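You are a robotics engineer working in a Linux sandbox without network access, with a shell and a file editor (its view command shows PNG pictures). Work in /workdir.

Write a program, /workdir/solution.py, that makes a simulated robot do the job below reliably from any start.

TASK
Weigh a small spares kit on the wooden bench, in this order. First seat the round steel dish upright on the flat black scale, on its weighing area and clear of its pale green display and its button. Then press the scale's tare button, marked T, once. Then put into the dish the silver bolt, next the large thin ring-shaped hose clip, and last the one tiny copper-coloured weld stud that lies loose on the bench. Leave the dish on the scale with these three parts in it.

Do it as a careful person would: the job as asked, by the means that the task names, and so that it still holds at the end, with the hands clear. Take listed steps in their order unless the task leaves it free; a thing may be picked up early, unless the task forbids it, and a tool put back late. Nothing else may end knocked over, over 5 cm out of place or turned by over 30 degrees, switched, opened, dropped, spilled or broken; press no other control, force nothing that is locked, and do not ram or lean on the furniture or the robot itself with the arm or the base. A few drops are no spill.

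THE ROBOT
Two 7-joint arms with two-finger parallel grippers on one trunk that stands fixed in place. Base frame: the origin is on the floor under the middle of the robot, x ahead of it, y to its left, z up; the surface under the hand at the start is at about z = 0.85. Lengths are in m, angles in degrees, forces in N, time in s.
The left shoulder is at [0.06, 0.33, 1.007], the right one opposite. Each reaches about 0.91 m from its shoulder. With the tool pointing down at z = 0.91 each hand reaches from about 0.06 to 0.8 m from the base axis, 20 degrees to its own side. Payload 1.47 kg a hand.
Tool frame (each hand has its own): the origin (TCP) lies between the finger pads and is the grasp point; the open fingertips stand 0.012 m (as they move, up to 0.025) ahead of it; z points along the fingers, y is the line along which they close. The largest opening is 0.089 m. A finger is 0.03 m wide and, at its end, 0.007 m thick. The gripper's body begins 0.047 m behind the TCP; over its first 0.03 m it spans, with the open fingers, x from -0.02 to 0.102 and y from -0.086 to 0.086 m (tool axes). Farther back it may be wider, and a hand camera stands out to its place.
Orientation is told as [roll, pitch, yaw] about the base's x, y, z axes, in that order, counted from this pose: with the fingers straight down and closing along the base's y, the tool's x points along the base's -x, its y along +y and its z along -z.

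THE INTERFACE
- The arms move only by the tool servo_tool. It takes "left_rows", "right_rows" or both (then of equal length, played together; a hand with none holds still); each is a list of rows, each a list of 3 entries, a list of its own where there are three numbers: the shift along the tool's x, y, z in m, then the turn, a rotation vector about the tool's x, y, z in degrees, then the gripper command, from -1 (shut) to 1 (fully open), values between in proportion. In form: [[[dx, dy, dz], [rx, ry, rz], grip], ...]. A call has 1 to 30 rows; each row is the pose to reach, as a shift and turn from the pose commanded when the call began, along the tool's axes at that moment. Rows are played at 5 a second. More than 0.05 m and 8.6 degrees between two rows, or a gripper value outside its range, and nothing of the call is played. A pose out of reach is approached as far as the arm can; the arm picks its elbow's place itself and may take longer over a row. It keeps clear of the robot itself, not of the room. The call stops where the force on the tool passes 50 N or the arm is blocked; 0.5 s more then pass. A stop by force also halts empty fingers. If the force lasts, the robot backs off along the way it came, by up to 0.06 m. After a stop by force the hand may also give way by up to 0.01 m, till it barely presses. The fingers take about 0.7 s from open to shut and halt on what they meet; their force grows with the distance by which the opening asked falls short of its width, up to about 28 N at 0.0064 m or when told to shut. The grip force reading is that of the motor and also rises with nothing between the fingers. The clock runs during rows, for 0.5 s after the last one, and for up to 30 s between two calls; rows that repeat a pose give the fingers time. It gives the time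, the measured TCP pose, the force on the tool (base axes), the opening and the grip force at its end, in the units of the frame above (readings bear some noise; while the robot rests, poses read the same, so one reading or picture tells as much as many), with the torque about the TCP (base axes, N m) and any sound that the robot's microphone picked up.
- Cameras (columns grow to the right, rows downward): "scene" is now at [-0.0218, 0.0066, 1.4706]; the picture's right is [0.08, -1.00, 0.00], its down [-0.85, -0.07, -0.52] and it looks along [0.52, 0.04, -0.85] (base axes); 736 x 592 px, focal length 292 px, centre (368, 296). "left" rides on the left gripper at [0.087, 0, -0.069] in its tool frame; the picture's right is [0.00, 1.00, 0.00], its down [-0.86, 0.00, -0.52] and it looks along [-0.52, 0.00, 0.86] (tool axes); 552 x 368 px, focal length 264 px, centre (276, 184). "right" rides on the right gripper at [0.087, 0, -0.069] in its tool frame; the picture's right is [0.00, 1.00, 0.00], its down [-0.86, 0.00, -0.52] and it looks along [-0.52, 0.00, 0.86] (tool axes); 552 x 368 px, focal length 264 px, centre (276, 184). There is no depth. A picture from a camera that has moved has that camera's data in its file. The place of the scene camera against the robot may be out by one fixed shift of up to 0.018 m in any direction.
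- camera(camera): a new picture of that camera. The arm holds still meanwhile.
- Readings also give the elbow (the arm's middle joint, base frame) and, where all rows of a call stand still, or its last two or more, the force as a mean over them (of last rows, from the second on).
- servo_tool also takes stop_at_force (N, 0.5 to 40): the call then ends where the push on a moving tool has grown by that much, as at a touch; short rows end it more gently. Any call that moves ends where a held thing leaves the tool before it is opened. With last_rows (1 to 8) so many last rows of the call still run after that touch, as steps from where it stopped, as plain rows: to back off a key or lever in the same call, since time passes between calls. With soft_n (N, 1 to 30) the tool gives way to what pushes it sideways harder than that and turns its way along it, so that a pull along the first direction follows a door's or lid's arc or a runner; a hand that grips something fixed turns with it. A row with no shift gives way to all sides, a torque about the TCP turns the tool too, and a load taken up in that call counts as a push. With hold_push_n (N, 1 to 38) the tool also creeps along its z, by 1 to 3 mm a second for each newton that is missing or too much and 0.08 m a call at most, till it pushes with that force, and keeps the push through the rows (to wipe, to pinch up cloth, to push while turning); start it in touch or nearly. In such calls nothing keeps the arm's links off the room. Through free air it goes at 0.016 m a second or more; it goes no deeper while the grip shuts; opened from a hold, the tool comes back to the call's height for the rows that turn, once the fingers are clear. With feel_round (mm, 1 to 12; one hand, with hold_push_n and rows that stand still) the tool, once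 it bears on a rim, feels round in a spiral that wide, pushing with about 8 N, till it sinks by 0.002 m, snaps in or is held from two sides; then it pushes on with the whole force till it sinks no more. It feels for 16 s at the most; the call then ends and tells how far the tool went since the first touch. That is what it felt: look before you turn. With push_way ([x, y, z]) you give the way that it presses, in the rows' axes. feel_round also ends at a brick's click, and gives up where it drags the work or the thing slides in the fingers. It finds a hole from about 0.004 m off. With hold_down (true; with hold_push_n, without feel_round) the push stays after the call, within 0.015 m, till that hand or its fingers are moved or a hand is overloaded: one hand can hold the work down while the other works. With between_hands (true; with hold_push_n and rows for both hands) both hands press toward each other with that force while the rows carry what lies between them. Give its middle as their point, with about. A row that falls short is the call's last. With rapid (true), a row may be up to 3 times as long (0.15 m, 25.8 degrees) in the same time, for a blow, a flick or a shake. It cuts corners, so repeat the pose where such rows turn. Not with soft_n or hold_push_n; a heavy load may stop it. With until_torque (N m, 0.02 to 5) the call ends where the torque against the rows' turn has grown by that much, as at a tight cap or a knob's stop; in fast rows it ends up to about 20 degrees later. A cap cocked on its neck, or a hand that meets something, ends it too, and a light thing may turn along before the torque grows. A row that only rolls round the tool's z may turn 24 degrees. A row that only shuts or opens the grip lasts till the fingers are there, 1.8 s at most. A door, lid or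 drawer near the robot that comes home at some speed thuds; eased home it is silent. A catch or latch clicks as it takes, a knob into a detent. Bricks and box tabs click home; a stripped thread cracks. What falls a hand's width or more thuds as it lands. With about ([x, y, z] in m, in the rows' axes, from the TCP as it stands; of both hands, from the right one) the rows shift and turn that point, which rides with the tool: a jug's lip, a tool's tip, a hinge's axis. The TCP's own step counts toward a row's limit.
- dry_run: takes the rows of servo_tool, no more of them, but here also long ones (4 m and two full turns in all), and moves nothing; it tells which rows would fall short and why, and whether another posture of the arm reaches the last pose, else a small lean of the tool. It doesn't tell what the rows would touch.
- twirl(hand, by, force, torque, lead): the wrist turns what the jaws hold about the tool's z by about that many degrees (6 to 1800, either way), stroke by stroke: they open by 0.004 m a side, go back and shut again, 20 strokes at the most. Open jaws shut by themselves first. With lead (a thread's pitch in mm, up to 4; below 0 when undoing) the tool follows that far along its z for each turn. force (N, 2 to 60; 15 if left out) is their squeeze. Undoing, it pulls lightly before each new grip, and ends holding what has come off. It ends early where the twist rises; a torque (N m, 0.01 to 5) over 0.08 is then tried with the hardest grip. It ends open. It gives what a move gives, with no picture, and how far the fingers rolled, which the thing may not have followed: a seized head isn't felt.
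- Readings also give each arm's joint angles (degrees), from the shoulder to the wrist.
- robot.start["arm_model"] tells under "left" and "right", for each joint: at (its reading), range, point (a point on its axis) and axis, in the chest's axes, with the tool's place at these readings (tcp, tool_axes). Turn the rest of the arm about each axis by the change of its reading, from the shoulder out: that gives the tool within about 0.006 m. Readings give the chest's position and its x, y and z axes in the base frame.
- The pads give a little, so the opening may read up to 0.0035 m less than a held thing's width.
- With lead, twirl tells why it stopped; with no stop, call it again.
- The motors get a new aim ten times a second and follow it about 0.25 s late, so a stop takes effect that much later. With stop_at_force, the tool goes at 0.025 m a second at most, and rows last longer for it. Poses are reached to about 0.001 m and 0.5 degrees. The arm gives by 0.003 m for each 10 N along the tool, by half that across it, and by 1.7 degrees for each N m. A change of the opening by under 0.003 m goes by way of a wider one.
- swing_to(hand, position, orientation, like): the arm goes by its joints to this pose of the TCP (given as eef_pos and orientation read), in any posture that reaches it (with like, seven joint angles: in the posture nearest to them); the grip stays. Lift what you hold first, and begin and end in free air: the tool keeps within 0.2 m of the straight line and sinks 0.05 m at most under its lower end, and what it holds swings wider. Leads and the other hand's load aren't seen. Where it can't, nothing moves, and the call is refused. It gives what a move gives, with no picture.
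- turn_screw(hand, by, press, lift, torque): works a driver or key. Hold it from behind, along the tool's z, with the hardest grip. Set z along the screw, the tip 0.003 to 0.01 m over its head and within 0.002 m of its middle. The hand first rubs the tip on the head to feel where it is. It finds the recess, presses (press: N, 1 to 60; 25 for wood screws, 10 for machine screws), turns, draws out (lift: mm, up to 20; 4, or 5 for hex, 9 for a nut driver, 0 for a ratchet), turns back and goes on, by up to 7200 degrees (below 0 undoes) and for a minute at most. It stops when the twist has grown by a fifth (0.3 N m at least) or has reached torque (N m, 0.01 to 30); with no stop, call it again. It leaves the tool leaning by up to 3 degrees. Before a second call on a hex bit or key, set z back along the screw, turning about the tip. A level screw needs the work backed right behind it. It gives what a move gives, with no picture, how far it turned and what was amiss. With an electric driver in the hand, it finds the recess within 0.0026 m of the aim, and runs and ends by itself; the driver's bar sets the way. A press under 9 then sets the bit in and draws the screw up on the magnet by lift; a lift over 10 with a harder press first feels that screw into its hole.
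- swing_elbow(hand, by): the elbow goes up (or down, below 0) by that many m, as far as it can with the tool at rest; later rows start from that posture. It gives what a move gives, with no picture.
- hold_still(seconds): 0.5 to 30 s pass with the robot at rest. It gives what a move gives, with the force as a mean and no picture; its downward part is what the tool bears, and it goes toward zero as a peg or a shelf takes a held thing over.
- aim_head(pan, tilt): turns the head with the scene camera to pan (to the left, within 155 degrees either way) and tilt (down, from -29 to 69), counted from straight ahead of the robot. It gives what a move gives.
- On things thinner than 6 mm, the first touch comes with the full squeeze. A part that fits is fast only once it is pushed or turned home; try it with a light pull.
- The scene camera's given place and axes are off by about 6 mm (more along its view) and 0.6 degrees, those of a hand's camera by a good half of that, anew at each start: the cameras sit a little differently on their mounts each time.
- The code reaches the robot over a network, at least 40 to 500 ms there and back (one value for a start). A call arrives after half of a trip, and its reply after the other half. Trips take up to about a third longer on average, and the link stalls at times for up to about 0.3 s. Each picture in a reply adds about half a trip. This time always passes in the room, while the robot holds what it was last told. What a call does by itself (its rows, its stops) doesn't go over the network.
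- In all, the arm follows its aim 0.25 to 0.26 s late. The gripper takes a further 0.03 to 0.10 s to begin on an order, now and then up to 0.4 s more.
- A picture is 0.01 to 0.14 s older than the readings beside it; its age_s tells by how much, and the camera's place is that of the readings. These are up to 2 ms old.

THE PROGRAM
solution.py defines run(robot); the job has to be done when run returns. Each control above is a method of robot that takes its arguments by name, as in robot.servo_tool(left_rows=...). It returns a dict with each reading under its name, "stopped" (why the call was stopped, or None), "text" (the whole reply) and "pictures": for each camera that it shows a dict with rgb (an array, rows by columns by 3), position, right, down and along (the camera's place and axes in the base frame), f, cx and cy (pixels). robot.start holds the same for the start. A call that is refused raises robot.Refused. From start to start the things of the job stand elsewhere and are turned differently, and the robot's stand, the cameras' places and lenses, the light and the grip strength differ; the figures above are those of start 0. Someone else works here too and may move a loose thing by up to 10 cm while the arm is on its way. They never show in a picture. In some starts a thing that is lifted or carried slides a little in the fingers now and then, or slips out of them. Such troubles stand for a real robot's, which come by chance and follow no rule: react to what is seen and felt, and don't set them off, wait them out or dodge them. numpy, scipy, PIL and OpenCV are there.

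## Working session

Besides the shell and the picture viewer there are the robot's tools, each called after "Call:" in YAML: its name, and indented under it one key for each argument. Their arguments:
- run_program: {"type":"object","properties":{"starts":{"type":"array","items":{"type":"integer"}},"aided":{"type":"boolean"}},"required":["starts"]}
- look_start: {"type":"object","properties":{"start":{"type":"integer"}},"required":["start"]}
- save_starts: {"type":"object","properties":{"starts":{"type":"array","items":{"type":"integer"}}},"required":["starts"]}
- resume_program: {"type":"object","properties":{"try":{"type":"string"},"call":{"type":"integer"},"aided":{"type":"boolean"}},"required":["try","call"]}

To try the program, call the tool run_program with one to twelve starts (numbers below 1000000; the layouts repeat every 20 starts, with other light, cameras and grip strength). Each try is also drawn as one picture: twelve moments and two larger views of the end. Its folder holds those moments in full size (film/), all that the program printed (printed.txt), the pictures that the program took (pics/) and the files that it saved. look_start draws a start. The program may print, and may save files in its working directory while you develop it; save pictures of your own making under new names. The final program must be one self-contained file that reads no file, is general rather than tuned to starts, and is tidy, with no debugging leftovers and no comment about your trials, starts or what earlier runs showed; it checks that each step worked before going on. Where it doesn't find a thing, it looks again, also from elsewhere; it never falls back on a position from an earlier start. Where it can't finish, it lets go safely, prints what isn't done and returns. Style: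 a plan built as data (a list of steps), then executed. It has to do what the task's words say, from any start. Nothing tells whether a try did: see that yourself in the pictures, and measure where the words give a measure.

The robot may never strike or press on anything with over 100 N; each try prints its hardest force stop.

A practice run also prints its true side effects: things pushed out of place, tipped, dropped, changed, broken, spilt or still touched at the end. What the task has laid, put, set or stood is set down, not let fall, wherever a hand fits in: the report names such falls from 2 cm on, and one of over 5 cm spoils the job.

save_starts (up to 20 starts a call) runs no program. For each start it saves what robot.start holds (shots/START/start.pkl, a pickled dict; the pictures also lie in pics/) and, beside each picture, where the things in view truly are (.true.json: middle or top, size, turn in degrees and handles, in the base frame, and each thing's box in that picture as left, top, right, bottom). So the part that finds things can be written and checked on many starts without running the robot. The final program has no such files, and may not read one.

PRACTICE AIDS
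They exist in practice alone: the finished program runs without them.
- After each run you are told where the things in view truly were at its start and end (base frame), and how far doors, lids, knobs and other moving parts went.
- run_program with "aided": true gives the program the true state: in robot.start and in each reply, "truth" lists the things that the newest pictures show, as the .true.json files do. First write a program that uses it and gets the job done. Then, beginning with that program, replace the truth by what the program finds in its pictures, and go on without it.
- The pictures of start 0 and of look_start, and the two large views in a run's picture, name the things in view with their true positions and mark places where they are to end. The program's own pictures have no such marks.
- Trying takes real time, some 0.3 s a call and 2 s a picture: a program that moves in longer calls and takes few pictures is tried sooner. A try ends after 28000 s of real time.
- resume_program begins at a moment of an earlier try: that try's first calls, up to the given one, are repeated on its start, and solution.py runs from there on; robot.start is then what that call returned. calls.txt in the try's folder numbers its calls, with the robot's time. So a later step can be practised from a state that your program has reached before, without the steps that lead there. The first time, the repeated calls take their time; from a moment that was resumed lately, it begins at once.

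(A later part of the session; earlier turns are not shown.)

```bash
cd /workdir && cat dev/p1_head.py dev/p2_vision.py
```

```text
"""Weigh a spares kit: seat the dish on the scale, tare, then add the bolt, the hose clip and the weld stud.

Lengths are in m and angles in degrees, in the robot's base frame. Things are found in the hand
cameras' pictures, by laying a picture flat on the plane of the thing and matching its shape there.
"""
from collections import deque, namedtuple
from contextlib import suppress
from copy import copy
from itertools import cycle, product

import cv2
import numpy as np
from scipy.spatial.transform import Rotation

BENCH = 0.85
WORK_AREA = np.array([[0.24, -0.56], [0.84, 0.50]])

# The scale's own frame has its origin in the middle of the display and x toward the weighing area.
SCALE_TOP = BENCH + 0.018
BUTTON_TOP = SCALE_TOP + 0.003
PAN, BUTTON = np.array([0.104, 0.0]), np.array([0.0, -0.055])
DISPLAY_HALF = np.array([0.0125, 0.0305])

DISH_RADIUS, DISH_HEIGHT, DISH_FLOOR = 0.0735, 0.042, 0.014
DISH_WALL_SLOPE, DISH_GRAMS = 21.0, 300
CLIP_RADIUS = 0.0205

FULL_OPENING = 0.089
FINGER_HALF_WIDTH = 0.015


# ---------------------------------------------------------------- geometry

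def unit(angle):
    return np.array([np.cos(np.radians(angle)), np.sin(np.radians(angle))])


def bearing(vector):
    return np.degrees(np.arctan2(vector[1], vector[0]))


def wrap(angle, period=360.0):
    return (angle + period / 2) % period - period / 2


def distance(a, b):
    return float(np.hypot(a[0] - b[0], a[1] - b[1]))


def ramp(values, low, high):
    return np.clip((values - low) / (high - low), 0, 1)


def box(a, b, half, centre=(0.0, 0.0), corner=0.0):
    """Signed distance of the points (a, b) from a rounded rectangle, negative inside."""
    da, db = np.abs(a - centre[0]) - half[0] + corner, np.abs(b - centre[1]) - half[1] + corner
    return np.hypot(np.maximum(da, 0), np.maximum(db, 0)) + np.minimum(np.maximum(da, db), 0) - corner


def scale_outline(a, b):
    """Signed distance from the scale's outline, in the scale's frame."""
    return box(a, b, (0.110, 0.084), (0.086, 0.0), corner=0.020)


def fingertip_reach(opening):
    """How far the fingertips stand ahead of the TCP."""
    return float(np.interp(opening, [0.0, 0.02, 0.04, 0.06, 0.075, FULL_OPENING],
                           [0.0243, 0.0254, 0.0242, 0.0211, 0.0172, 0.0122]))


class Sighting(namedtuple("Sighting", "xy yaw score base")):
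    """Where a thing was seen, how it is turned, how well it matched and the height it stands on."""

    def point(self, local):
        return self.xy + local[0] * unit(self.yaw) + local[1] * unit(self.yaw + 90)

    def local(self, x, y):
        dx, dy = x - self.xy[0], y - self.xy[1]
        cos, sin = unit(self.yaw)
        return cos * dx + sin * dy, cos * dy - sin * dx


# ---------------------------------------------------------------- pictures

HAND_CAMERA = {"position": np.array([0.087, 0.0, -0.069]), "right": np.array([0.0, 1.0, 0.0]),
               "down": np.array([-0.856, 0.0, -0.517]), "along": np.array([-0.517, 0.0, 0.856])}


def project(camera, points):
    """Column, row and depth of points in a camera's picture."""
    offsets = points - camera["position"]
    depth = offsets @ camera["along"]
    zoom = camera["f"] / np.maximum(depth, 1e-3)
    return (camera["cx"] - 0.5 + zoom * (offsets @ camera["right"]),
            camera["cy"] - 0.5 + zoom * (offsets @ camera["down"]), depth)


class View:
    """A hand camera's picture, with maps of how each pixel's colour differs from the bench's wood."""

    def __init__(self, picture, opening):
        self.camera = picture
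        self.rgb = np.asarray(picture["rgb"], np.float32)
        self.seen = self.past_fingers(opening)
        logs = np.log(cv2.GaussianBlur(self.rgb, (0, 0), 0.6) + 8)
        red_green, green_blue = logs[..., 0] - logs[..., 1], logs[..., 1] - logs[..., 2]
        warmth = red_green + green_blue
        wood = self.wood_pixels(warmth)
        grey = 1 - warmth / max(np.median(warmth[wood]), 0.2)
        red = red_green - green_blue * np.median(red_green[wood]) / max(np.median(green_blue[wood]), 0.1)
        light = logs[..., 1] - np.percentile(logs[..., 1][wood], 75)
        self.maps = {"grey": grey, "red": red, "light": light}

    def past_fingers(self, opening):
        seen = np.ones(self.rgb.shape[:2], np.uint8)
        outline = [(-0.002, 0.002), (0.010, 0.002), (-0.002, -0.06), (0.04, -0.065)]
        for side in (1, -1):
            corners = np.array([(x, side * (opening / 2 + y), fingertip_reach(opening) + z)
                                for x in (-0.018, 0.018) for y, z in outline])
            columns, rows, _ = project({**self.camera, **HAND_CAMERA}, corners)
            cv2.fillConvexPoly(seen, cv2.convexHull(np.c_[columns, rows].astype(np.int32)), 0)
        return seen

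    def wood_pixels(self, warmth):
        """Rows and columns of a sample of the warm-coloured pixels that show the middle of the bench."""
        sheet = Sheet(self, (0.6, 0.0), (0.22, 0.45), 0.004, BENCH)
        rows, columns = (np.round(index[sheet.seen]).astype(int) for index in (sheet.rows, sheet.columns))
        warm = warmth[rows, columns] > 0.22
        if warm.sum() < 100:
            return np.nonzero(warmth >= np.percentile(warmth, 80))
        return rows[warm], columns[warm]

    def points(self, height):
        """For each pixel, the x and y at which its ray meets a level plane."""
        camera = self.camera
        rows, columns = np.indices(self.seen.shape) + 0.5
        rays = (camera["f"] * camera["along"] + (columns - camera["cx"])[..., None] * camera["right"]
                + (rows - camera["cy"])[..., None] * camera["down"])
        lengths = (height - camera["position"][2]) / np.minimum(rays[..., 2], -1e-3)
        return (camera["position"][k] + lengths * rays[..., k] for k in (0, 1))

    def without(self, scale):
        """This view with the scale's black counting as bare bench, so that a part on or by it stands out."""
        black = np.any([scale_outline(*scale.local(*self.points(z))) < 0.004 for z in (BENCH, SCALE_TOP)], 0)
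        if not black.any():
            return self
        lighter = ramp(self.maps["light"] - np.percentile(self.maps["light"][black], 20), 0.4, 0.9)
        other = copy(self)
        other.maps = {**self.maps, "grey": self.maps["grey"] * np.where(black, lighter, 1)}
        return other


class Sheet:
    """A view laid flat on a level plane. Rows run along the direction yaw, columns to the left of it."""

    def __init__(self, view, centre, half, cell, height, yaw=0.0):
        self.view, self.cell = view, cell
        a, b = np.meshgrid(*(np.arange(-round(h / cell), round(h / cell) + 1) * cell for h in half), indexing="ij")
        cos, sin = unit(yaw)
        self.x, self.y = centre[0] + cos * a - sin * b, centre[1] + sin * a + cos * b
        columns, rows, depth = project(view.camera, np.dstack([self.x, self.y, np.full(a.shape, height)]))
        self.columns, self.rows = columns.astype(np.float32), rows.astype(np.float32)
        self.seen = (cv2.remap(view.seen, self.columns, self.rows, cv2.INTER_NEAREST) > 0) & (depth > 0.02)

    def sample(self, image):
        return cv2.remap(image.astype(np.float32), self.columns, self.rows, cv2.INTER_LINEAR,
                         borderMode=cv2.BORDER_REPLICATE)

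    def raw(self, name):
        return self.sample(self.view.maps[name])

    def blur(self, image, sigma):
        return cv2.GaussianBlur(image, (0, 0), sigma / self.cell)

    def disc(self, radius):
        return cv2.getStructuringElement(cv2.MORPH_ELLIPSE, (2 * round(radius / self.cell) + 1,) * 2)

    def spread(self, patch, weights=None):
        """Middle, direction, length and width of a patch, taken as a rectangle."""
        points = np.c_[self.x[patch], self.y[patch]]
        variances, directions = np.linalg.eigh(np.cov(points.T, aweights=weights))
        width, length = np.sqrt(12 * np.abs(variances))
        return np.average(points, 0, weights), bearing(directions[:, 1]), length, width

    def layer(self, name):
        """Evidence from 0 to 1 for one kind of surface; 0.5 where the view shows nothing."""
        if name == "edge":
            return self.edges() * self.seen[..., None]
        evidence = {"steel": lambda: ramp(self.raw("grey"), 0.3, 0.65),
                    "bare": lambda: ramp(self.raw("grey"), 0.65, 0.3) * ramp(self.raw("red"), 0.16, 0.08),
                    "plain": lambda: ramp(self.raw("grey"), 0.55, 0.35) * ramp(self.raw("grey"), -0.7, -0.45),
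                    "bright": lambda: ramp(self.raw("light"), -0.6, -0.2),
                    "dark": lambda: ramp(self.raw("light"), -0.2, -0.6)}[name]()
        return np.where(self.seen, evidence, 0.5).astype(np.float32)

    def edges(self):
        """Edge strength from 0 to 1, as a vector at twice the angle of the edge's normal."""
        along = across = power = 0
        for name, gain in (("light", 1.0), ("grey", 2.0)):
            da, db = np.gradient(gain * self.raw(name), self.cell / 0.001)
            along, across, power = along + da * da - db * db, across + 2 * da * db, power + da * da + db * db
        along, across, power = (self.blur(image, 0.0008) for image in (along, across, power))
        return np.dstack([along, across]) / (power + 0.06 ** 2)[..., None]


# ---------------------------------------------------------------- shapes

# A stencil lists, for points (a, b) in a thing's own frame, which layer is expected where.
# The band is how far to either side of an outline the evidence is gathered.

def between(values, low, high):
    return (values > low) & (values <= high)


def scale_stencil(a, b, band):
    front, display = np.where(a < 0.05, scale_outline(a, b), np.inf), box(a, b, DISPLAY_HALF)
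    return [("steel", between(front, -band, 0)), ("bare", between(front, 0, band)),
            ("bright", between(display, -0.005, 0)), ("dark", between(display, 0, min(band, 0.01)))]


def dish_stencil(a, b, band):
    rim = np.hypot(a, b) - DISH_RADIUS
    return [("steel", rim < 0), ("steel", between(rim, -band, 0)), ("edge", np.abs(rim) < 0.001)]


def clip_stencil(a, b, band):
    ring = np.hypot(a, b) - CLIP_RADIUS
    housing = box(a, b, (0.0035, 0.009), (0.025, 0))
    return [("edge", (np.abs(ring) < 0.001) & (a < 0.017)), ("steel", housing < 0), ("bare", ring < -0.008),
            ("bare", between(ring, 0.004, 0.004 + band) & (housing > 0.008))]


class Shape(namedtuple("Shape", "stencil radius height cell yaw_step band least_score sure_score")):
    """A thing that is found by matching its stencil at the height of its top."""

    def match(self, view, base, centre, half, cell, yaws, band):
        """For each place in a window: its x and y, the best score there and the yaw that gave it."""
        margin = int(np.ceil(self.radius / cell))
        sheet = Sheet(view, centre, [(round(h / cell) + margin) * cell for h in half], cell, base + self.height)
        x, y = np.mgrid[-margin:margin + 1, -margin:margin + 1] * cell
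        normals = np.dstack([np.cos(2 * np.arctan2(y, x)), np.sin(2 * np.arctan2(y, x))])
        layers, scores = {}, []
        for yaw in yaws:
            cos, sin = unit(yaw)
            terms = []
            for name, mask in self.stencil(cos * x + sin * y, cos * y - sin * x, band):
                if name not in layers:
                    layers[name] = sheet.layer(name).astype(np.float32)
                weights = (normals * mask[..., None] if name == "edge" else mask) / mask.sum()
                terms.append(cv2.matchTemplate(layers[name], weights.astype(np.float32), cv2.TM_CCORR))
            scores.append((np.mean(terms, 0) + np.min(terms, 0)) / 2)
        inner = np.s_[margin:-margin, margin:-margin]
        return sheet.x[inner], sheet.y[inner], np.max(scores, 0) * sheet.seen[inner], yaws[np.argmax(scores, 0)]

    def find(self, view, near, reach, base):
        """Sightings on a plane, best first: a coarse search, then a fine fit at each peak."""
        x, y, scores, yaws = self.match(view, base, *window(near, reach), self.cell,
                                        np.arange(0, 360, self.yaw_step), self.band)
        turns = np.linspace(-0.75, 0.75, 13) * self.yaw_step if self.yaw_step < 360 else np.zeros(1)
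        found = []
        for peak in peaks(x, y, scores, self.least_score):
            fine_x, fine_y, fit, fine_yaws = self.match(view, base, (x[peak], y[peak]), (2.5 * self.cell,) * 2,
                                                        min(self.cell / 2, 0.001), yaws[peak] + turns, 0.004)
            best = np.unravel_index(fit.argmax(), fit.shape)
            found.append(Sighting(np.array([fine_x[best], fine_y[best]]), fine_yaws[best], scores[peak], base))
        return found


class SteelBar(namedtuple("SteelBar", "length width height least_score sure_score")):
    """A thing that is found as a slim steel patch of about its length and width, on bare ground."""

    def find(self, view, near, reach, base):
        centre, half = window(near, reach)
        sheet = Sheet(view, centre, half + 1.5 * self.length, 0.001, base + self.height)
        steel, bare = sheet.layer("steel"), sheet.layer("bare")
        solid = cv2.morphologyEx((bare < 0.5).astype(np.uint8), cv2.MORPH_CLOSE, sheet.disc(0.001))
        bulky = cv2.morphologyEx(solid | ~sheet.seen, cv2.MORPH_OPEN, sheet.disc(0.016))
        slim = cv2.morphologyEx(solid & ~cv2.dilate(bulky, sheet.disc(0.002)), cv2.MORPH_OPEN, sheet.disc(0.001))
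        _, labels, boxes, _ = cv2.connectedComponentsWithStats(slim)
        found = []
        for label in np.nonzero(between(boxes[:, 4] * sheet.cell ** 2 / (self.length * self.width), 0.3, 2.0))[0]:
            patch = labels == label
            xy, yaw, length, width = sheet.spread(patch)
            around = (cv2.dilate(patch.astype(np.uint8), sheet.disc(0.007)) > 0) & ~patch
            misfit = np.hypot(np.log(length / self.length) / 0.35, np.log(width / self.width) / 0.9)
            score = (np.exp(-misfit ** 2) * ramp(steel[patch].mean(), 0.3, 0.7) * ramp(bare[around].mean(), 0.5, 0.9)
                     * (1.0 if sheet.seen[around].all() else 0.55))
            if score >= self.least_score and np.all(np.abs(xy - centre) <= half):
                # A head draws the patch's middle its way; the place to hold lies as far to the other side.
                ends = np.percentile((np.c_[sheet.x[patch], sheet.y[patch]] - xy) @ unit(yaw), [1, 99])
                found.append(Sighting(xy + 2 * ends.mean() * unit(yaw), yaw, score, base))
        return found


class CopperSpeck(namedtuple("CopperSpeck", "height least_score sure_score")):
    """A thing that is found as a small blob, redder than the bare ground all round it but not as red as paint."""

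    def find(self, view, near, reach, base):
        centre, half = window(near, reach)
        sheet = Sheet(view, centre, half + 0.02, 0.0008, base + self.height)
        red = sheet.raw("red")
        around = between(np.hypot(*np.mgrid[-22:23, -22:23]) * sheet.cell, 0.010, 0.017).astype(np.float32)
        core = sheet.blur(red, 0.0015)
        contrast = core - cv2.dilate(core * sheet.seen, around.astype(np.uint8))
        plain = cv2.filter2D(sheet.layer("plain"), -1, around / around.sum())
        paint = ramp(cv2.dilate(core, sheet.disc(0.006)), 0.38, 0.55)
        scores = np.tanh(contrast / 0.06) * ramp(plain, 0.4, 1.0) * (1 - paint) * sheet.seen
        found = []
        for peak in peaks(sheet.x, sheet.y, scores, self.least_score):
            close = np.hypot(sheet.x - sheet.x[peak], sheet.y - sheet.y[peak]) < 0.012
            xy, yaw, _, _ = sheet.spread(close, np.maximum(red[close] - core[peak] + 0.65 * contrast[peak], 1e-9))
            found.append(Sighting(xy, yaw, scores[peak], base))
        return found


def window(near, reach):
    """Centre and half size of the part of the work area to search."""
    low, high = np.clip([np.subtract(near, reach), np.add(near, reach)], *WORK_AREA)
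    return (low + high) / 2, (high - low) / 2


def peaks(x, y, scores, least, apart=0.03, most=4):
    """Indices of the highest scores that lie well apart."""
    scores, found = scores.copy(), []
    while len(found) < most and scores.max() >= least:
        found.append(np.unravel_index(scores.argmax(), scores.shape))
        scores[np.hypot(x - x[found[-1]], y - y[found[-1]]) < apart] = -1
    return found


SCALE_SHAPE = Shape(scale_stencil, 0.112, SCALE_TOP - BENCH, 0.004, 8, 0.016, 0.62, 0.74)
DISH_SHAPE = Shape(dish_stencil, 0.076, DISH_HEIGHT, 0.0015, 360, 0.010, 0.56, 0.62)
BOLT_SHAPE = SteelBar(0.060, 0.011, 0.009, 0.3, 0.75)
CLIP_SHAPE = Shape(clip_stencil, 0.034, 0.011, 0.0012, 20, 0.006, 0.62, 0.74)
STUD_SHAPE = CopperSpeck(0.003, 0.48, 0.7)


# ---------------------------------------------------------------- the display

# The display's font: the digits, the minus sign and the unit with the space before it.
FONT = ["..###.. ..+##.. .+###+. .+###+. ...+##. .#####+ ..###+. ####### .+###+. .+###.. .... ............",
        ".##+##. +####.. +##+##+ +##+##+ ...###. +##++++ .##+##+ +++++## +##+##+ +##+##. .... ............",
        "+#+.+#+ +#+##.. +#...## ++...## ..####. +#+.... +#+.... ....+#+ ##...## ##..+#+ .... ......++..+.",
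        "##...## ...##.. ....+## .....#+ .+#+##. +####+. ##..... ...+#+. +#+.+#+ ##...## .... ....+######.",
        "##...## ...##.. ....##+ ..+###. .#+.##. +##+##+ #####+. ...##.. .+###+. ###+### .... ....##...##.",
        "##...## ...##.. ...##+. ..+###. +#..##. .....## ###+### ..+#+.. +##+##+ .+##### ++++ ....##...##.",
        "##...## ...##.. .+##... .....## ##++##+ .....## ##...## ..##+.. ##...## .....## #### ....##...##.",
        "+#+.+#+ ...##.. .##.... ++...## ####### ++...## +#+..## ..##... ##...## ....+#+ .... ....##...##.",
        ".##+##. .++##++ ###++++ +##++## ....##. ###+##+ .##+##+ .+##... ###+### +##+##. .... ....+#+.+##.",
        "..###.. +###### ####### .+####. ....##. .+###+. ..###+. .+##... .+###+. .+###.. .... .....###+##.",
        "....... ....... ....... ....... ....... ....... ....... ....... ....... ....... .... .........##.",
        "....... ....... ....... ....... ....... ....... ....... ....... ....... ....... .... ....+##.+#+.",
        "....... ....... ....... ....... ....... ....... ....... ....... ....... ....... .... .....+###+.."]
GLYPHS = {name: np.array([[".+#".index(dot) for dot in "." + row] for row in rows], np.float32)
          for name, rows in zip("0123456789-g", zip(*map(str.split, FONT)))}
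FONT_DOT, WIDEST_TEXT, TEXT_CELL = 0.0015, 0.0518, 0.0005
GRAMS = range(-400, 500)

Reading = namedtuple("Reading", "scale grams")


def lit_patch(view, scale):
    """Middle, direction, length and width of the bright patch where the scale's display should be."""
    sheet = Sheet(view, scale.xy, DISPLAY_HALF + 0.009, 0.0003, SCALE_TOP, scale.yaw)
    green = sheet.sample(view.rgb[..., 1])
    lit = (green > np.percentile(green, [20, 85]) @ [0.72, 0.28]) & sheet.seen
    lit = cv2.morphologyEx(lit.astype(np.uint8), cv2.MORPH_OPEN, np.ones((3, 3), np.uint8))
    outlines, _ = cv2.findContours(lit, cv2.RETR_EXTERNAL, cv2.CHAIN_APPROX_NONE)
    if not outlines:
        return scale.xy, scale.yaw, 0.0, 0.0
    hull = cv2.convexHull(max(outlines, key=cv2.contourArea))
    return sheet.spread(cv2.fillConvexPoly(np.zeros_like(lit), hull, 1) > 0)


def lettering(grams, width):
    """A reading as the display would show it, in the middle of a strip."""
    dots = np.hstack([GLYPHS[name] for name in f"{grams}g"])
    zoom = min(FONT_DOT, WIDEST_TEXT / dots.shape[1]) / TEXT_CELL
    text = cv2.resize(dots, None, fx=zoom, fy=zoom)
    before = (width - text.shape[1]) // 2
    return np.pad(text, [(0, 0), (before, width - text.shape[1] - before)])


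def read_scale(view, scale):
    """The scale, placed exactly by its display, and the grams shown; None if no one reading clearly fits best."""
    xy, yaw, length, width = lit_patch(view, scale)
    if np.abs([width, length] - 2 * DISPLAY_HALF).max() > 0.006:
        return None
    scale = scale._replace(xy=xy, yaw=wrap(scale.yaw + wrap(yaw + 90 - scale.yaw, 180)))
    zoom = length / (2 * DISPLAY_HALF[1])
    sheet = Sheet(view, xy, zoom * (DISPLAY_HALF - 0.0012), zoom * TEXT_CELL, SCALE_TOP, scale.yaw + 180)
    green = sheet.sample(view.rgb[..., 1]) + 1
    ink = np.pad(1 - green / cv2.morphologyEx(green, cv2.MORPH_CLOSE, np.ones((15, 15), np.uint8)), 3)
    likeness = [cv2.matchTemplate(ink, lettering(g, green.shape[1]), cv2.TM_CCOEFF_NORMED).max() for g in GRAMS]
    second, first = np.sort(likeness)[-2:]
    return Reading(scale, GRAMS[np.argmax(likeness)]) if first > max(0.8, second + 0.008) else None
```

```bash
cd /workdir && cat dev/p3_motion.py dev/fault.py
```

```text
# ---------------------------------------------------------------- the hands

# A pose is [x, y, z, yaw, lean x, lean y]: the place of the shut fingers' tips, the hand's turn about
# the vertical, and how far the fingers lean toward x and y. At yaw 0 they close along y.

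NOSE = fingertip_reach(0.0)
WRIST = NOSE + 0.247
TOOL_DOWN = np.diag([-1.0, 1.0, -1.0])
TRANSIT, LOOKOUT = BENCH + 0.168, BENCH + 0.22
LONGEST_STRETCH, EASY_STRETCH = 0.69, 0.47
EMPTY_WIDTH = 0.0015


class Setback(Exception):
    """Something did not go as planned; the step may be tried again."""


def pose(xy, z, yaw, lean=(0.0, 0.0)):
    return np.array([xy[0], xy[1], z, yaw, lean[0], lean[1]], float)


def tool_axes(p):
    turn = Rotation.from_rotvec([p[5], -p[4], 0], degrees=True) * Rotation.from_euler("z", p[3], degrees=True)
    return turn.as_matrix() @ TOOL_DOWN


def raised(p, by):
    return p + [0, 0, by, 0, 0, 0]


def at_height(p, z):
    return raised(p, z - p[2])


def backed(p, by):
    """The pose drawn back along the fingers."""
    return p - np.r_[by * tool_axes(p)[:, 2], 0, 0, 0]


class Hand:
    """One arm with its gripper and camera."""

    def __init__(self, robot, name, side):
        self.robot, self.name, self.side = robot, name, side
        self.shoulder = np.array([0.06, 0.33 * side, 1.007])
        self.opening, self.holding = FULL_OPENING, False
        self.camera_shift = np.zeros(3)
        # The yaw is counted on through whole turns, as the wrist's last joint is.
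        place, joints = robot.start[f"{name}_eef_pos"], robot.start[f"{name}_joint angles"]
        self.pose = pose(place, place[2], self.yaw_at(place, joints[6] + 180))
        self.update(robot.start)

    def update(self, reading):
        tool = Rotation.from_euler("xyz", reading[f"{self.name}_orientation"], degrees=True).as_matrix() @ TOOL_DOWN
        lean = np.degrees(np.arccos(np.clip(-tool[2, 2], -1, 1))) * unit(bearing(tool[:, 2]))
        yaw = -bearing(tool_axes(pose((0, 0), 0, 0, lean)).T @ tool[:, 0])
        self.pose = np.r_[reading[f"{self.name}_eef_pos"] + NOSE * tool[:, 2],
                          self.pose[3] + wrap(yaw - self.pose[3]), lean]
        self.width = reading[f"{self.name}_grip_width"]
        self.twisted = abs(reading[f"{self.name}_joint angles"][2]) > 70
        self.heard = reading.get("heard") or ""

    def heading(self, xy):
        return bearing(np.subtract(xy[:2], self.shoulder[:2]))

    def yaw_at(self, xy, turn):
        """The yaw at which the wrist is turned so far outward from the arm's heading."""
        return self.heading(xy) + self.side * turn

    def yaw_along(self, xy, direction):
        """Of the two yaws along a line, the one well within the wrist's range."""
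        middle = self.yaw_at(xy, 118)
        return middle + wrap(direction - middle, 180)

    def stretch(self, p):
        return np.linalg.norm(backed(p, WRIST)[:3] - self.shoulder)

    def strain(self, *poses):
        """A cost for how far poses lie from the middle of the arm's reach."""
        return max(((self.stretch(p) - EASY_STRETCH) / 0.3) ** 4 for p in poses)

    def eased(self, p, toward=None):
        """The pose, leaned outward as far as it takes to bring it within reach."""
        direction = unit(self.heading(p) if toward is None else toward)
        while self.stretch(p) > LONGEST_STRETCH and np.hypot(*p[4:]) < 24:
            p = p + np.r_[0, 0, 0, 0, 2 * direction]
        return p

    def path(self, goals, step, turn=7.5):
        poses, start = [], self.pose
        for goal in goals:
            change = goal - start
            count = int(max(np.linalg.norm(change[:3]) / step, np.hypot(change[3], np.hypot(*change[4:])) / turn)) + 1
            poses += [start + change * k / count for k in range(1, count + 1)]
            start = goal
        return poses

    def rows(self, poses):
        here, tcp = tool_axes(self.pose), backed(self.pose, NOSE)[:3]
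        return {f"{self.name}_rows": [[(here.T @ (backed(p, NOSE)[:3] - tcp)).tolist(),
                                       Rotation.from_matrix(here.T @ tool_axes(p)).as_rotvec(degrees=True).tolist(),
                                       2 * min(self.opening / FULL_OPENING, 1.0) - 1] for p in poses]}

    def call(self, control, **arguments):
        try:
            return control(**arguments)
        except self.robot.Refused as refusal:
            raise Setback(f"a move was refused: {refusal}") from refusal

    def reaches(self, *goals):
        return "every row is in reach" in self.call(self.robot.dry_run, **self.rows(self.path(goals, 1.0, 60)))["text"]

    def play(self, poses, **options):
        """Play rows through the poses, and tell why they stopped early, if they did."""
        reading = self.call(self.robot.servo_tool, **self.rows(poses), **options)
        self.pose = poses[-1]
        self.update(reading)
        if self.holding and self.width < EMPTY_WIDTH:
            self.holding = False
            raise Setback("it slipped out of the fingers")
        return reading["stopped"]

    def move(self, *goals, step=0.035):
        poses = self.path(goals, step)
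        for first in range(0, len(poses), 20):
            chunk = poses[first:first + 20]
            stopped = self.play(chunk)
            miss = self.pose - chunk[-1]
            if stopped or np.linalg.norm(miss[:3]) > 0.01 or np.linalg.norm(miss[3:]) > 3:
                raise Setback(stopped or "the arm fell short of a pose")

    def feel(self, goal, force=3.0):
        """Go gently toward a pose, and tell whether something was touched on the way."""
        step = max(0.003, np.linalg.norm((goal - self.pose)[:3]) / 29)
        return bool(self.play(self.path([goal], step), stop_at_force=force))

    def grip(self, opening):
        self.opening, self.holding = opening, False
        self.play([self.pose])
        self.holding = opening == 0 and self.width >= EMPTY_WIDTH

    def travel(self, goal, opening):
        """Go to a pose at or over the transit height, rising to that height first."""
        rise = [self.eased(at_height(self.pose, TRANSIT))] if self.pose[2] < TRANSIT - 0.01 else []
        self.opening = opening
        self.move(*rise, self.eased(goal))

    def let_go(self):
        """Open a little and draw the fingers straight out."""
        if self.holding:
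            self.grip(self.width + (0.020 if self.width < 0.0045 else 0.010))
        self.move(backed(self.pose, 0.05), step=0.02)

    def withdraw(self):
        """Set down whatever is held, right where it is, and get clear."""
        if self.holding:
            self.feel(at_height(self.pose, BENCH - 0.005))
        if self.pose[2] < TRANSIT - 0.05:
            self.let_go()

    def come_in(self):
        """Ease a hand that starts out past the bench up and toward its shoulder. Tells whether the way was free."""
        if not WORK_AREA[0, 1] < self.pose[1] < WORK_AREA[1, 1]:
            up, inward = max(LOOKOUT + 0.03 - self.pose[2], 0), -0.12 * unit(self.heading(self.pose))
            for shift in ([0, 0, up, 0, 0, 0], [*inward, 0, 0, 0, 0]):
                before = self.pose
                if self.feel(before + shift):
                    self.move(before, step=0.01)
                    return False
        return True

    def raise_elbow(self):
        """With the elbow at its highest, the shoulder's joints are far from their ends."""
        self.update(self.call(self.robot.swing_elbow, hand=self.name, by=0.2))

    def park(self):
        place = (0.40, 0.45 * self.side)
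        if distance(self.pose, place) > 0.02:
            self.travel(pose(place, LOOKOUT, self.yaw_at(place, 45)), FULL_OPENING)
            self.raise_elbow()

    def look(self):
        picture = self.robot.camera(camera=self.name)["pictures"][self.name]
        return View({**picture, "position": picture["position"] + tool_axes(self.pose) @ self.camera_shift}, self.width)

# ======== practice-only fault injection
_play=Hand.play; _F={}
def _fault_play(self,poses,**o):
    if not _F:
        _F['rng']=np.random.default_rng(int(abs(self.robot.start['left_eef_pos'][0]*1e4+self.robot.start['right_eef_pos'][2]*1e7))+SEED); _F['todo']=set(FAULTS)
    f=sys._getframe(1); kind=None; cell=None
    while f and not kind:
        if f.f_code.co_name=='seat_dish': kind='dish'; cell=f.f_locals['cell']
        if f.f_code.co_name=='add_part': kind=f.f_locals['part'].name; cell=f.f_locals['cell']
        f=f.f_back
    if self.holding and kind in _F['todo'] and not o and distance(poses[0],poses[-1])>0.03:
        pan=cell.scale.point(PAN)
        ks=[k for k,p in enumerate(poses) if k>0 and (kind=='dish' or 0.05<distance(p,pan)<0.135)]
        if ks:
            k=int(_F['rng'].choice(ks)); _F['todo'].discard(kind)
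            rows=self.rows(poses[:k+1]+[poses[k]]*3); name=f'{self.name}_rows'
            for r in rows[name][k:]: r[2]=2*min((self.width+0.02)/FULL_OPENING,1)-1
            print('     FAULT',kind,(poses[k][:2]-pan).round(3))
            self.update(self.robot.servo_tool(**rows))
            self.move(backed(self.pose,0.012))
            return _play(self,[self.pose]*5)
    return _play(self,poses,**o)
Hand.play=_fault_play
```

```bash
cd /workdir && cat dev/p4_job.py
```

```text
# ---------------------------------------------------------------- the things

# A grip: the hand's yaw against the part's, the width held, the hand's yaw in the dish, and a cost.
Grip = namedtuple("Grip", "turn width dish_yaw cost")
# The spot is where a part goes in the dish, from its middle, along the scale's axes.
Thing = namedtuple("Thing", "name shape grips spot", defaults=((), None))

SCALE = Thing("scale", SCALE_SHAPE)
DISH = Thing("dish", DISH_SHAPE)
BOLT = Thing("bolt", BOLT_SHAPE, (Grip(0, 0.010, 90, 0.0), Grip(90, 0.058, 15, 1.5)), (-0.026, 0.0))
CLIP = Thing("hose clip", CLIP_SHAPE, (Grip(0, 0.042, 20, 0.0), Grip(30, 0.042, 20, 0.2), Grip(-30, 0.042, 20, 0.2),
                                       Grip(90, 0.049, 20, 1.0)), (0.017, 0.008))
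STUD = Thing("weld stud", STUD_SHAPE, (Grip(0, 0.006, 60, 0.0), Grip(90, 0.013, 60, 0.8)), (0.006, -0.033))

# How much wider than a part the fingers open, how far they stand off its middle along their width, and a cost.
FINGER_PLACINGS = [(0.024, 0.0, 0.0), (0.024, 0.008, 0.3), (0.024, -0.008, 0.3),
                   (0.012, 0.0, 0.4), (0.012, 0.008, 0.7), (0.012, -0.008, 0.7)]

LOOKOUTS = [(0.34, 0.18), (0.34, -0.18), (0.48, -0.36), (0.54, -0.12), (0.54, 0.14), (0.46, 0.34), (0.36, 0.0)]
SCALE_VIEWPOINTS = [(0.03, 0.0), (0.01, 0.03), (0.02, -0.04)]


def best(sightings):
    return max(sightings, key=lambda sighting: sighting.score, default=None)


class Cell:
    """The robot at the bench, and what it has seen so far."""

    def __init__(self, robot):
        self.hands = [Hand(robot, "left", 1), Hand(robot, "right", -1)]
        self.hand = self.hands[0]
        self.seen = {}
        self.overviews = []
        self.viewpoints = cycle(SCALE_VIEWPOINTS)
        self.search_turns = deque([35, 100, 165])
        self.view = None
        self.grams = self.grams_before = None
        self.dish_offset = np.inf
        self.dropped = None
        self.clicked = False
        self.bumps = []
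        self.blind_spots = []

    @property
    def scale(self):
        return self.seen.get(SCALE)

    def use(self, hand):
        """Make a hand the working one, with the other out of its way. An arm that has got twisted starts afresh."""
        for other in self.hands:
            if other is not hand or hand.twisted:
                other.park()
        self.hand = hand
        return hand

    def look_at(self, xy, height=TRANSIT, turn=35, hand=None):
        """A view of a place from above, by the hand that suits it, from as near as that hand gets."""
        def viewpoint(h):
            yaw = h.yaw_at(xy, turn)
            return pose(xy - 0.02 * unit(yaw), height, yaw)

        hand = hand or min(self.hands, key=lambda h: h.strain(viewpoint(h)) + 0.25 * (h is not self.hand))
        with suppress(Setback):
            self.use(hand).travel(viewpoint(hand), FULL_OPENING)
        self.view = self.hand.look()
        return self.view

    def find(self, thing, view, near=None, reach=0.32):
        """Sightings of a thing in a view, on the bench or, where it may be there, on the scale."""
        if near is None:
            near = view.camera["position"][:2] + 0.2 * view.camera["along"][:2]
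        if thing is SCALE:
            return thing.shape.find(view, near, reach, BENCH)
        if thing is not DISH:
            view = view.without(self.scale)
        found = []
        for base in (BENCH, SCALE_TOP) if thing in (DISH, self.dropped) else (BENCH,):
            for sighting in thing.shape.find(view, near, reach, base):
                on_scale = scale_outline(*self.scale.local(*sighting.xy)) < 0.003
                in_dish = thing is not DISH and distance(sighting.xy, self.seen[DISH].xy) < DISH_RADIUS
                if on_scale == (base == SCALE_TOP) and not in_dish:
                    found.append(sighting)
        return found

    def leads(self, thing):
        """Places where a thing may be: where it was last, then what the overviews show, then new overviews."""
        if thing in self.seen:
            yield self.seen[thing]
        yield from sorted((s for view in self.overviews[-4:] for s in self.find(thing, view)), key=lambda s: -s.score)
        for xy in LOOKOUTS:
            self.overviews.append(self.look_at(xy, LOOKOUT, self.search_turns[0]))
            yield from sorted(self.find(thing, self.view), key=lambda s: -s.score)

    def close_looks(self, thing, lead):
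        """Matches at a lead, each with its view, from one side after another. A weak lead is dropped at a miss."""
        for turn in self.search_turns:
            match = best(self.find(thing, self.look_at(lead.xy, turn=turn), lead.xy, 0.14))
            if not match and lead.score < thing.shape.sure_score:
                return
            if match and distance(match.xy, lead.xy) < 0.03:
                yield match, self.view
            lead = match or lead

    def locate(self, thing):
        """See a thing from close by. A doubtful match is taken only when no lead gives a sure one."""
        followed, doubtful = [], []
        for lead in self.leads(thing):
            if all(distance(lead.xy, xy) > 0.03 for xy in followed):
                followed.append(lead.xy)
                for match, view in self.close_looks(thing, lead):
                    if match.score >= thing.shape.sure_score:
                        self.seen[thing] = match
                        return match
                    doubtful.append((match, view))
        self.search_turns.rotate(-1)
        if not doubtful:
            raise Setback(f"the {thing.name} is nowhere to be seen")
        self.seen[thing], self.view = max(doubtful, key=lambda pair: pair[0].score)
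        return self.seen[thing]

    def survey(self):
        """Get the hands ready and look over the bench. A hand that is hemmed in stays where it is, unused."""
        self.hands = [hand for hand in self.hands if hand.come_in()]
        if not self.hands:
            raise Setback("both hands are hemmed in")
        for hand in self.hands:
            hand.raise_elbow()
        self.overviews = [self.look_at(xy, LOOKOUT) for xy in LOOKOUTS[:2]]
        self.inspect_scale()
        for hand in sorted(self.hands, key=lambda h: h is not self.hand):
            self.calibrate(hand)
        self.inspect_scale()

    def calibrate(self, hand):
        """Find how far a hand's camera sits off its stated place: that shift turns with the hand, the scale doesn't."""
        equations, offsets = [], []
        for turn in (35, 110, 185):
            view = self.look_at(self.scale.xy, turn=turn, hand=hand)
            rough = best(self.find(SCALE, view, self.scale.xy, 0.02))
            reading = rough and read_scale(view, rough)
            if reading and self.hand is hand:
                equations.append(np.c_[-tool_axes(hand.pose)[:2, :2], np.eye(2)])
                offsets.append(reading.scale.xy - self.scale.xy)
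        if len(offsets) > 1:
            shift = np.linalg.lstsq(np.vstack(equations), np.hstack(offsets), rcond=None)[0][:2]
            if np.linalg.norm(shift) < 0.012:
                hand.camera_shift[:2] = shift

    def inspect_scale(self):
        """Fix the scale's place, read its display and measure how far the dish is from the pan's middle."""
        for _ in range(3 * len(SCALE_VIEWPOINTS)):
            known = self.scale or self.locate(SCALE)
            view = self.look_at(known.point(next(self.viewpoints)))
            rough = best(self.find(SCALE, view, known.xy, 0.03))
            reading = rough and read_scale(view, rough)
            if not rough:
                self.locate(SCALE)
            elif reading:
                self.seen[SCALE], self.grams = reading
                dish = best(DISH_SHAPE.find(view, self.scale.point(PAN), 0.03, SCALE_TOP))
                self.dish_offset = distance(dish.xy, self.scale.point(PAN)) if dish else np.inf
                if dish:
                    self.seen[DISH] = dish
                return
        raise Setback("the scale's display cannot be read")

    def choose(self, options):
        """Of (cost, hand, poses, ...) options, the cheapest that its hand can reach and that has not hit anything."""
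        def cost(option):
            grasp = option[2][1]
            return option[0] + sum(3.0 for bump in self.bumps
                                   if distance(bump, grasp) < 0.02 and abs(wrap(bump[3] - grasp[3], 180)) < 15)

        for option in sorted(options, key=cost):
            if self.use(option[1]).reaches(*option[2]):
                return option[1:]
        raise Setback("no hand reaches it")

    def descend(self, goal):
        """Lower the empty hand to a pose, giving up at the first touch."""
        if self.hand.feel(goal, force=4.0) and np.linalg.norm((self.hand.pose - goal)[:3]) > 0.004:
            self.bumps.append(goal)
            raise Setback("the hand met something on its way down")

    def look_again(self, thing, tolerance):
        """A last look from low down: how far the thing is from where it was seen."""
        before = self.seen[thing]
        now = best(self.find(thing, self.hand.look(), before.xy, 0.02))
        if now and distance(now.xy, before.xy) <= tolerance:
            return now.xy - before.xy
        # A thing that was missed from down here, and then clearly seen from above at the same place, is there.
        if before.score >= thing.shape.sure_score and any(distance(before.xy, xy) < 0.005 for xy in self.blind_spots):
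            return np.zeros(2)
        self.blind_spots.append(before.xy)
        raise Setback(f"the {thing.name} is not where it was seen")


# ---------------------------------------------------------------- the steps

SEAT_AIM, SEAT_LIMIT = 0.010, 0.013


def rim_grasp(hand, centre, base, direction):
    """The pose that pinches the dish's wall in a direction from its middle, with the fingers along the wall."""
    xy = centre + 0.064 * unit(direction)
    return pose(xy, base + 0.022, hand.yaw_along(xy, direction + 90), -DISH_WALL_SLOPE * unit(direction))


def seat_dish(cell):
    dish, pan = cell.locate(DISH), cell.scale.point(PAN)
    options = []
    for hand, direction in product(cell.hands, range(170, 251, 10)):
        grasp, seat = rim_grasp(hand, dish.xy, dish.base, direction), rim_grasp(hand, pan, SCALE_TOP, direction)
        gap = scale_outline(*cell.scale.local(*(dish.xy + 0.09 * unit(direction))))
        cost = (hand.strain(grasp, raised(seat, 0.03)) + abs(wrap(direction - 180 - hand.heading(dish.xy))) / 200
                + 2 * (dish.base == BENCH) * ramp(gap, 0.03, 0.01) + 0.1 * (hand is not cell.hand))
        options.append((cost, hand, [at_height(backed(grasp, 0.05), TRANSIT), grasp, seat]))
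    hand, (over, grasp, seat) = cell.choose(options)

    hand.travel(over, opening=0.036)
    cell.descend(backed(grasp, 0.05))
    grasp[:2] += cell.look_again(DISH, 0.012)
    hand.move(backed(grasp, 0.04))
    cell.descend(grasp)
    hand.grip(0)
    if not EMPTY_WIDTH < hand.width < 0.012:
        raise Setback("the fingers missed the dish's wall")

    carry = seat[2] + 0.026
    try:
        hand.move(at_height(grasp, carry), step=0.01)
        hand.move(at_height(seat, carry), step=0.02)
        if not hand.feel(raised(seat, -0.01), force=2.5):
            raise Setback("the scale is not under the dish")
    finally:
        cell.seen[DISH] = dish._replace(xy=dish.xy + (hand.pose - grasp)[:2])
    hand.let_go()


def recentre_dish(cell):
    """Seat the dish anew, unless a closer look shows that it is where it belongs."""
    if distance(cell.locate(DISH).xy, cell.scale.point(PAN)) > SEAT_AIM:
        seat_dish(cell)


def press_tare(cell):
    if cell.clicked:
        return
    button, hand = cell.scale.point(BUTTON), cell.hand
    touch = hand.eased(pose(button, BUTTON_TOP, hand.yaw_at(button, 35)))
    hand.travel(at_height(touch, TRANSIT), opening=0)
    hand.move(raised(touch, 0.06))
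    cell.descend(raised(touch, 0.010))
    stroke = hand.path([raised(touch, -0.008)], 0.002)
    hand.play(stroke + [raised(stroke[-1], 0.01), raised(stroke[-1], 0.03)], stop_at_force=4, last_rows=2)
    cell.clicked = "click" in hand.heard


def crowding(cell, sighting, grasp, opening):
    """The share of the ground under the open fingers that something else takes up."""
    view, shares = cell.view.without(cell.scale), []
    for side in (1, -1):
        middle = grasp[:2] + side * (opening / 2 + 0.007) * unit(grasp[3] + 90)
        sheet = Sheet(view, middle, (FINGER_HALF_WIDTH + 0.004, 0.008), 0.001, sighting.base + 0.005, grasp[3])
        a, b = cell.scale.local(sheet.x, sheet.y)
        barred = scale_outline(a, b) < 0.002 if sighting.base == BENCH else np.hypot(a - BUTTON[0], b - BUTTON[1]) < 0.012
        barred |= np.hypot(sheet.x - cell.seen[DISH].xy[0], sheet.y - cell.seen[DISH].xy[1]) < DISH_RADIUS + 0.004
        shares.append(np.mean(np.where(barred, 3.0, sheet.layer("bare") < 0.4)))
    return sum(shares)


def dish_pose(cell, hand, part, grip):
    """The pose that holds a part just over the dish's rim, above its spot."""
    xy = cell.scale._replace(xy=cell.seen[DISH].xy).point(part.spot)
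    return hand.eased(pose(xy, SCALE_TOP + DISH_HEIGHT + 0.014, cell.scale.yaw + hand.side * grip.dish_yaw),
                      toward=cell.scale.yaw)


def route(cell, hand, grasp, over_dish):
    """Low waypoints from a grasp to the dish, from its side, so that nothing passes over the scale's button."""
    a, b = cell.scale.local(*grasp[:2])
    flank = 0.12 * (np.sign(b) if abs(b) > 0.03 else hand.side)
    if distance(grasp, cell.seen[DISH].xy) < 0.14:
        return [hand.eased(at_height(grasp, over_dish[2])), over_dish]
    corner = [((min(a, -0.05), flank), BENCH + 0.04)] if abs(b) < 0.11 else []
    return [hand.eased(at_height(grasp, BENCH + 0.04)),
            *(hand.eased(pose(cell.scale.point(local), z, over_dish[3]))
              for local, z in corner + [((0.06, flank), over_dish[2])]), over_dish]


def pick_up(cell, part):
    """Take a part between the fingers; gives the way to the dish."""
    sighting = cell.locate(part)
    options = []
    for hand, grip, (margin, slide, cost) in product(cell.hands, part.grips, FINGER_PLACINGS):
        yaw = hand.yaw_along(sighting.xy, sighting.yaw + grip.turn)
        grasp = hand.eased(pose(sighting.xy + slide * unit(yaw), sighting.base, yaw))
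        over_dish, opening = dish_pose(cell, hand, part, grip), grip.width + margin
        cost += (grip.cost + 10 * crowding(cell, sighting, grasp, opening) + hand.strain(grasp)
                 + np.hypot(*over_dish[4:]) / 40 + 0.1 * (hand is not cell.hand))
        poses = [hand.eased(at_height(grasp, TRANSIT)), grasp, *route(cell, hand, grasp, over_dish)]
        options.append((cost, hand, poses, grip, opening))
    hand, (over, grasp, *way), grip, opening = cell.choose(options)

    hand.travel(over, opening)
    cell.descend(raised(grasp, 0.035))
    across = unit(grasp[3] + 90)
    grasp[:2] += across * (across @ cell.look_again(part, 0.016))
    hand.move(raised(grasp, 0.025))
    ground = grasp[2] + fingertip_reach(opening) - NOSE
    hand.feel(at_height(grasp, ground - 0.008))
    if hand.pose[2] > ground + 0.004 + opening * np.sin(np.radians(np.hypot(*grasp[4:]))) / 2:
        cell.bumps.append(grasp)
        raise Setback("a finger came down on something")
    # The fingertips swing forward as they shut.
    hand.move(raised(hand.pose, max(fingertip_reach(grip.width) - fingertip_reach(opening), 0) + 0.0006))
    hand.grip(0)
    if not grip.width / 2 < hand.width < grip.width + 0.012:
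        raise Setback(f"the fingers did not close on the {part.name}")
    return way


def add_part(cell, part):
    if not dish_is_in_place(cell):
        recentre_dish(cell)
        return
    way = pick_up(cell, part)
    hand = cell.hand
    cell.dropped = part
    try:
        hand.move(way[0], step=0.012)
        hand.move(*way[1:], step=0.025)
        floor = at_height(way[-1], SCALE_TOP + DISH_FLOOR)
        if not hand.feel(raised(floor, -0.008), force=2.5) or hand.pose[2] > floor[2] + 0.022:
            hand.move(*way[::-1], step=0.025)
            raise Setback("the dish's floor is not where it was seen")
    finally:
        cell.seen[part] = cell.seen[part]._replace(xy=hand.pose[:2])
    hand.move(raised(hand.pose, 0.001))
    hand.let_go()
    cell.dropped = None


def dish_is_seated(cell):
    """The dish is in the middle of the weighing area, and that bears its whole weight."""
    return cell.dish_offset < SEAT_AIM and cell.grams > 0.99 * DISH_GRAMS


def dish_is_in_place(cell):
    return cell.dish_offset < SEAT_LIMIT


def is_tared(cell):
    return cell.grams == 0


def part_is_in_dish(cell, part):
    """The reading has gone up, and not from a dropped part that lies on the scale beside the dish."""
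    beside = cell.dropped is part and any(sighting.base == SCALE_TOP and sighting.score >= part.shape.sure_score
                                          for sighting in cell.find(part, cell.view))
    return cell.grams > cell.grams_before and not beside


# ---------------------------------------------------------------- the plan

Step = namedtuple("Step", "words act is_done arguments")

TRIES = 12

PLAN = [
    Step("seat the dish on the scale", seat_dish, dish_is_seated, []),
    Step("press the tare button", press_tare, is_tared, []),
    Step("put the bolt into the dish", add_part, part_is_in_dish, [BOLT]),
    Step("put the hose clip into the dish", add_part, part_is_in_dish, [CLIP]),
    Step("put the weld stud into the dish", add_part, part_is_in_dish, [STUD]),
    Step("leave the dish on the scale", recentre_dish, dish_is_in_place, []),
]


def carry_out(cell, step):
    """Try a step until a look at the scale shows that it is done."""
    cell.grams_before = cell.grams
    for _ in range(TRIES):
        if step.is_done(cell, *step.arguments):
            return
        try:
            step.act(cell, *step.arguments)
        except Setback as setback:
            print(f"{step.words}: {setback}")
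            with suppress(Setback):
                cell.hand.withdraw()
        cell.inspect_scale()
    if not step.is_done(cell, *step.arguments):
        raise Setback(f"{TRIES} tries did not do it")


def run(robot):
    cell, to_do = Cell(robot), list(PLAN)
    try:
        cell.survey()
        while to_do:
            carry_out(cell, to_do[0])
            print(f"Done: {to_do.pop(0).words}; the scale reads {cell.grams} g")
    except Setback as setback:
        print(f"Stopped, as {setback}. Not done: {'; '.join(step.words for step in to_do)}")
    for hand in cell.hands:
        with suppress(Setback):
            hand.withdraw()
            hand.park()
```

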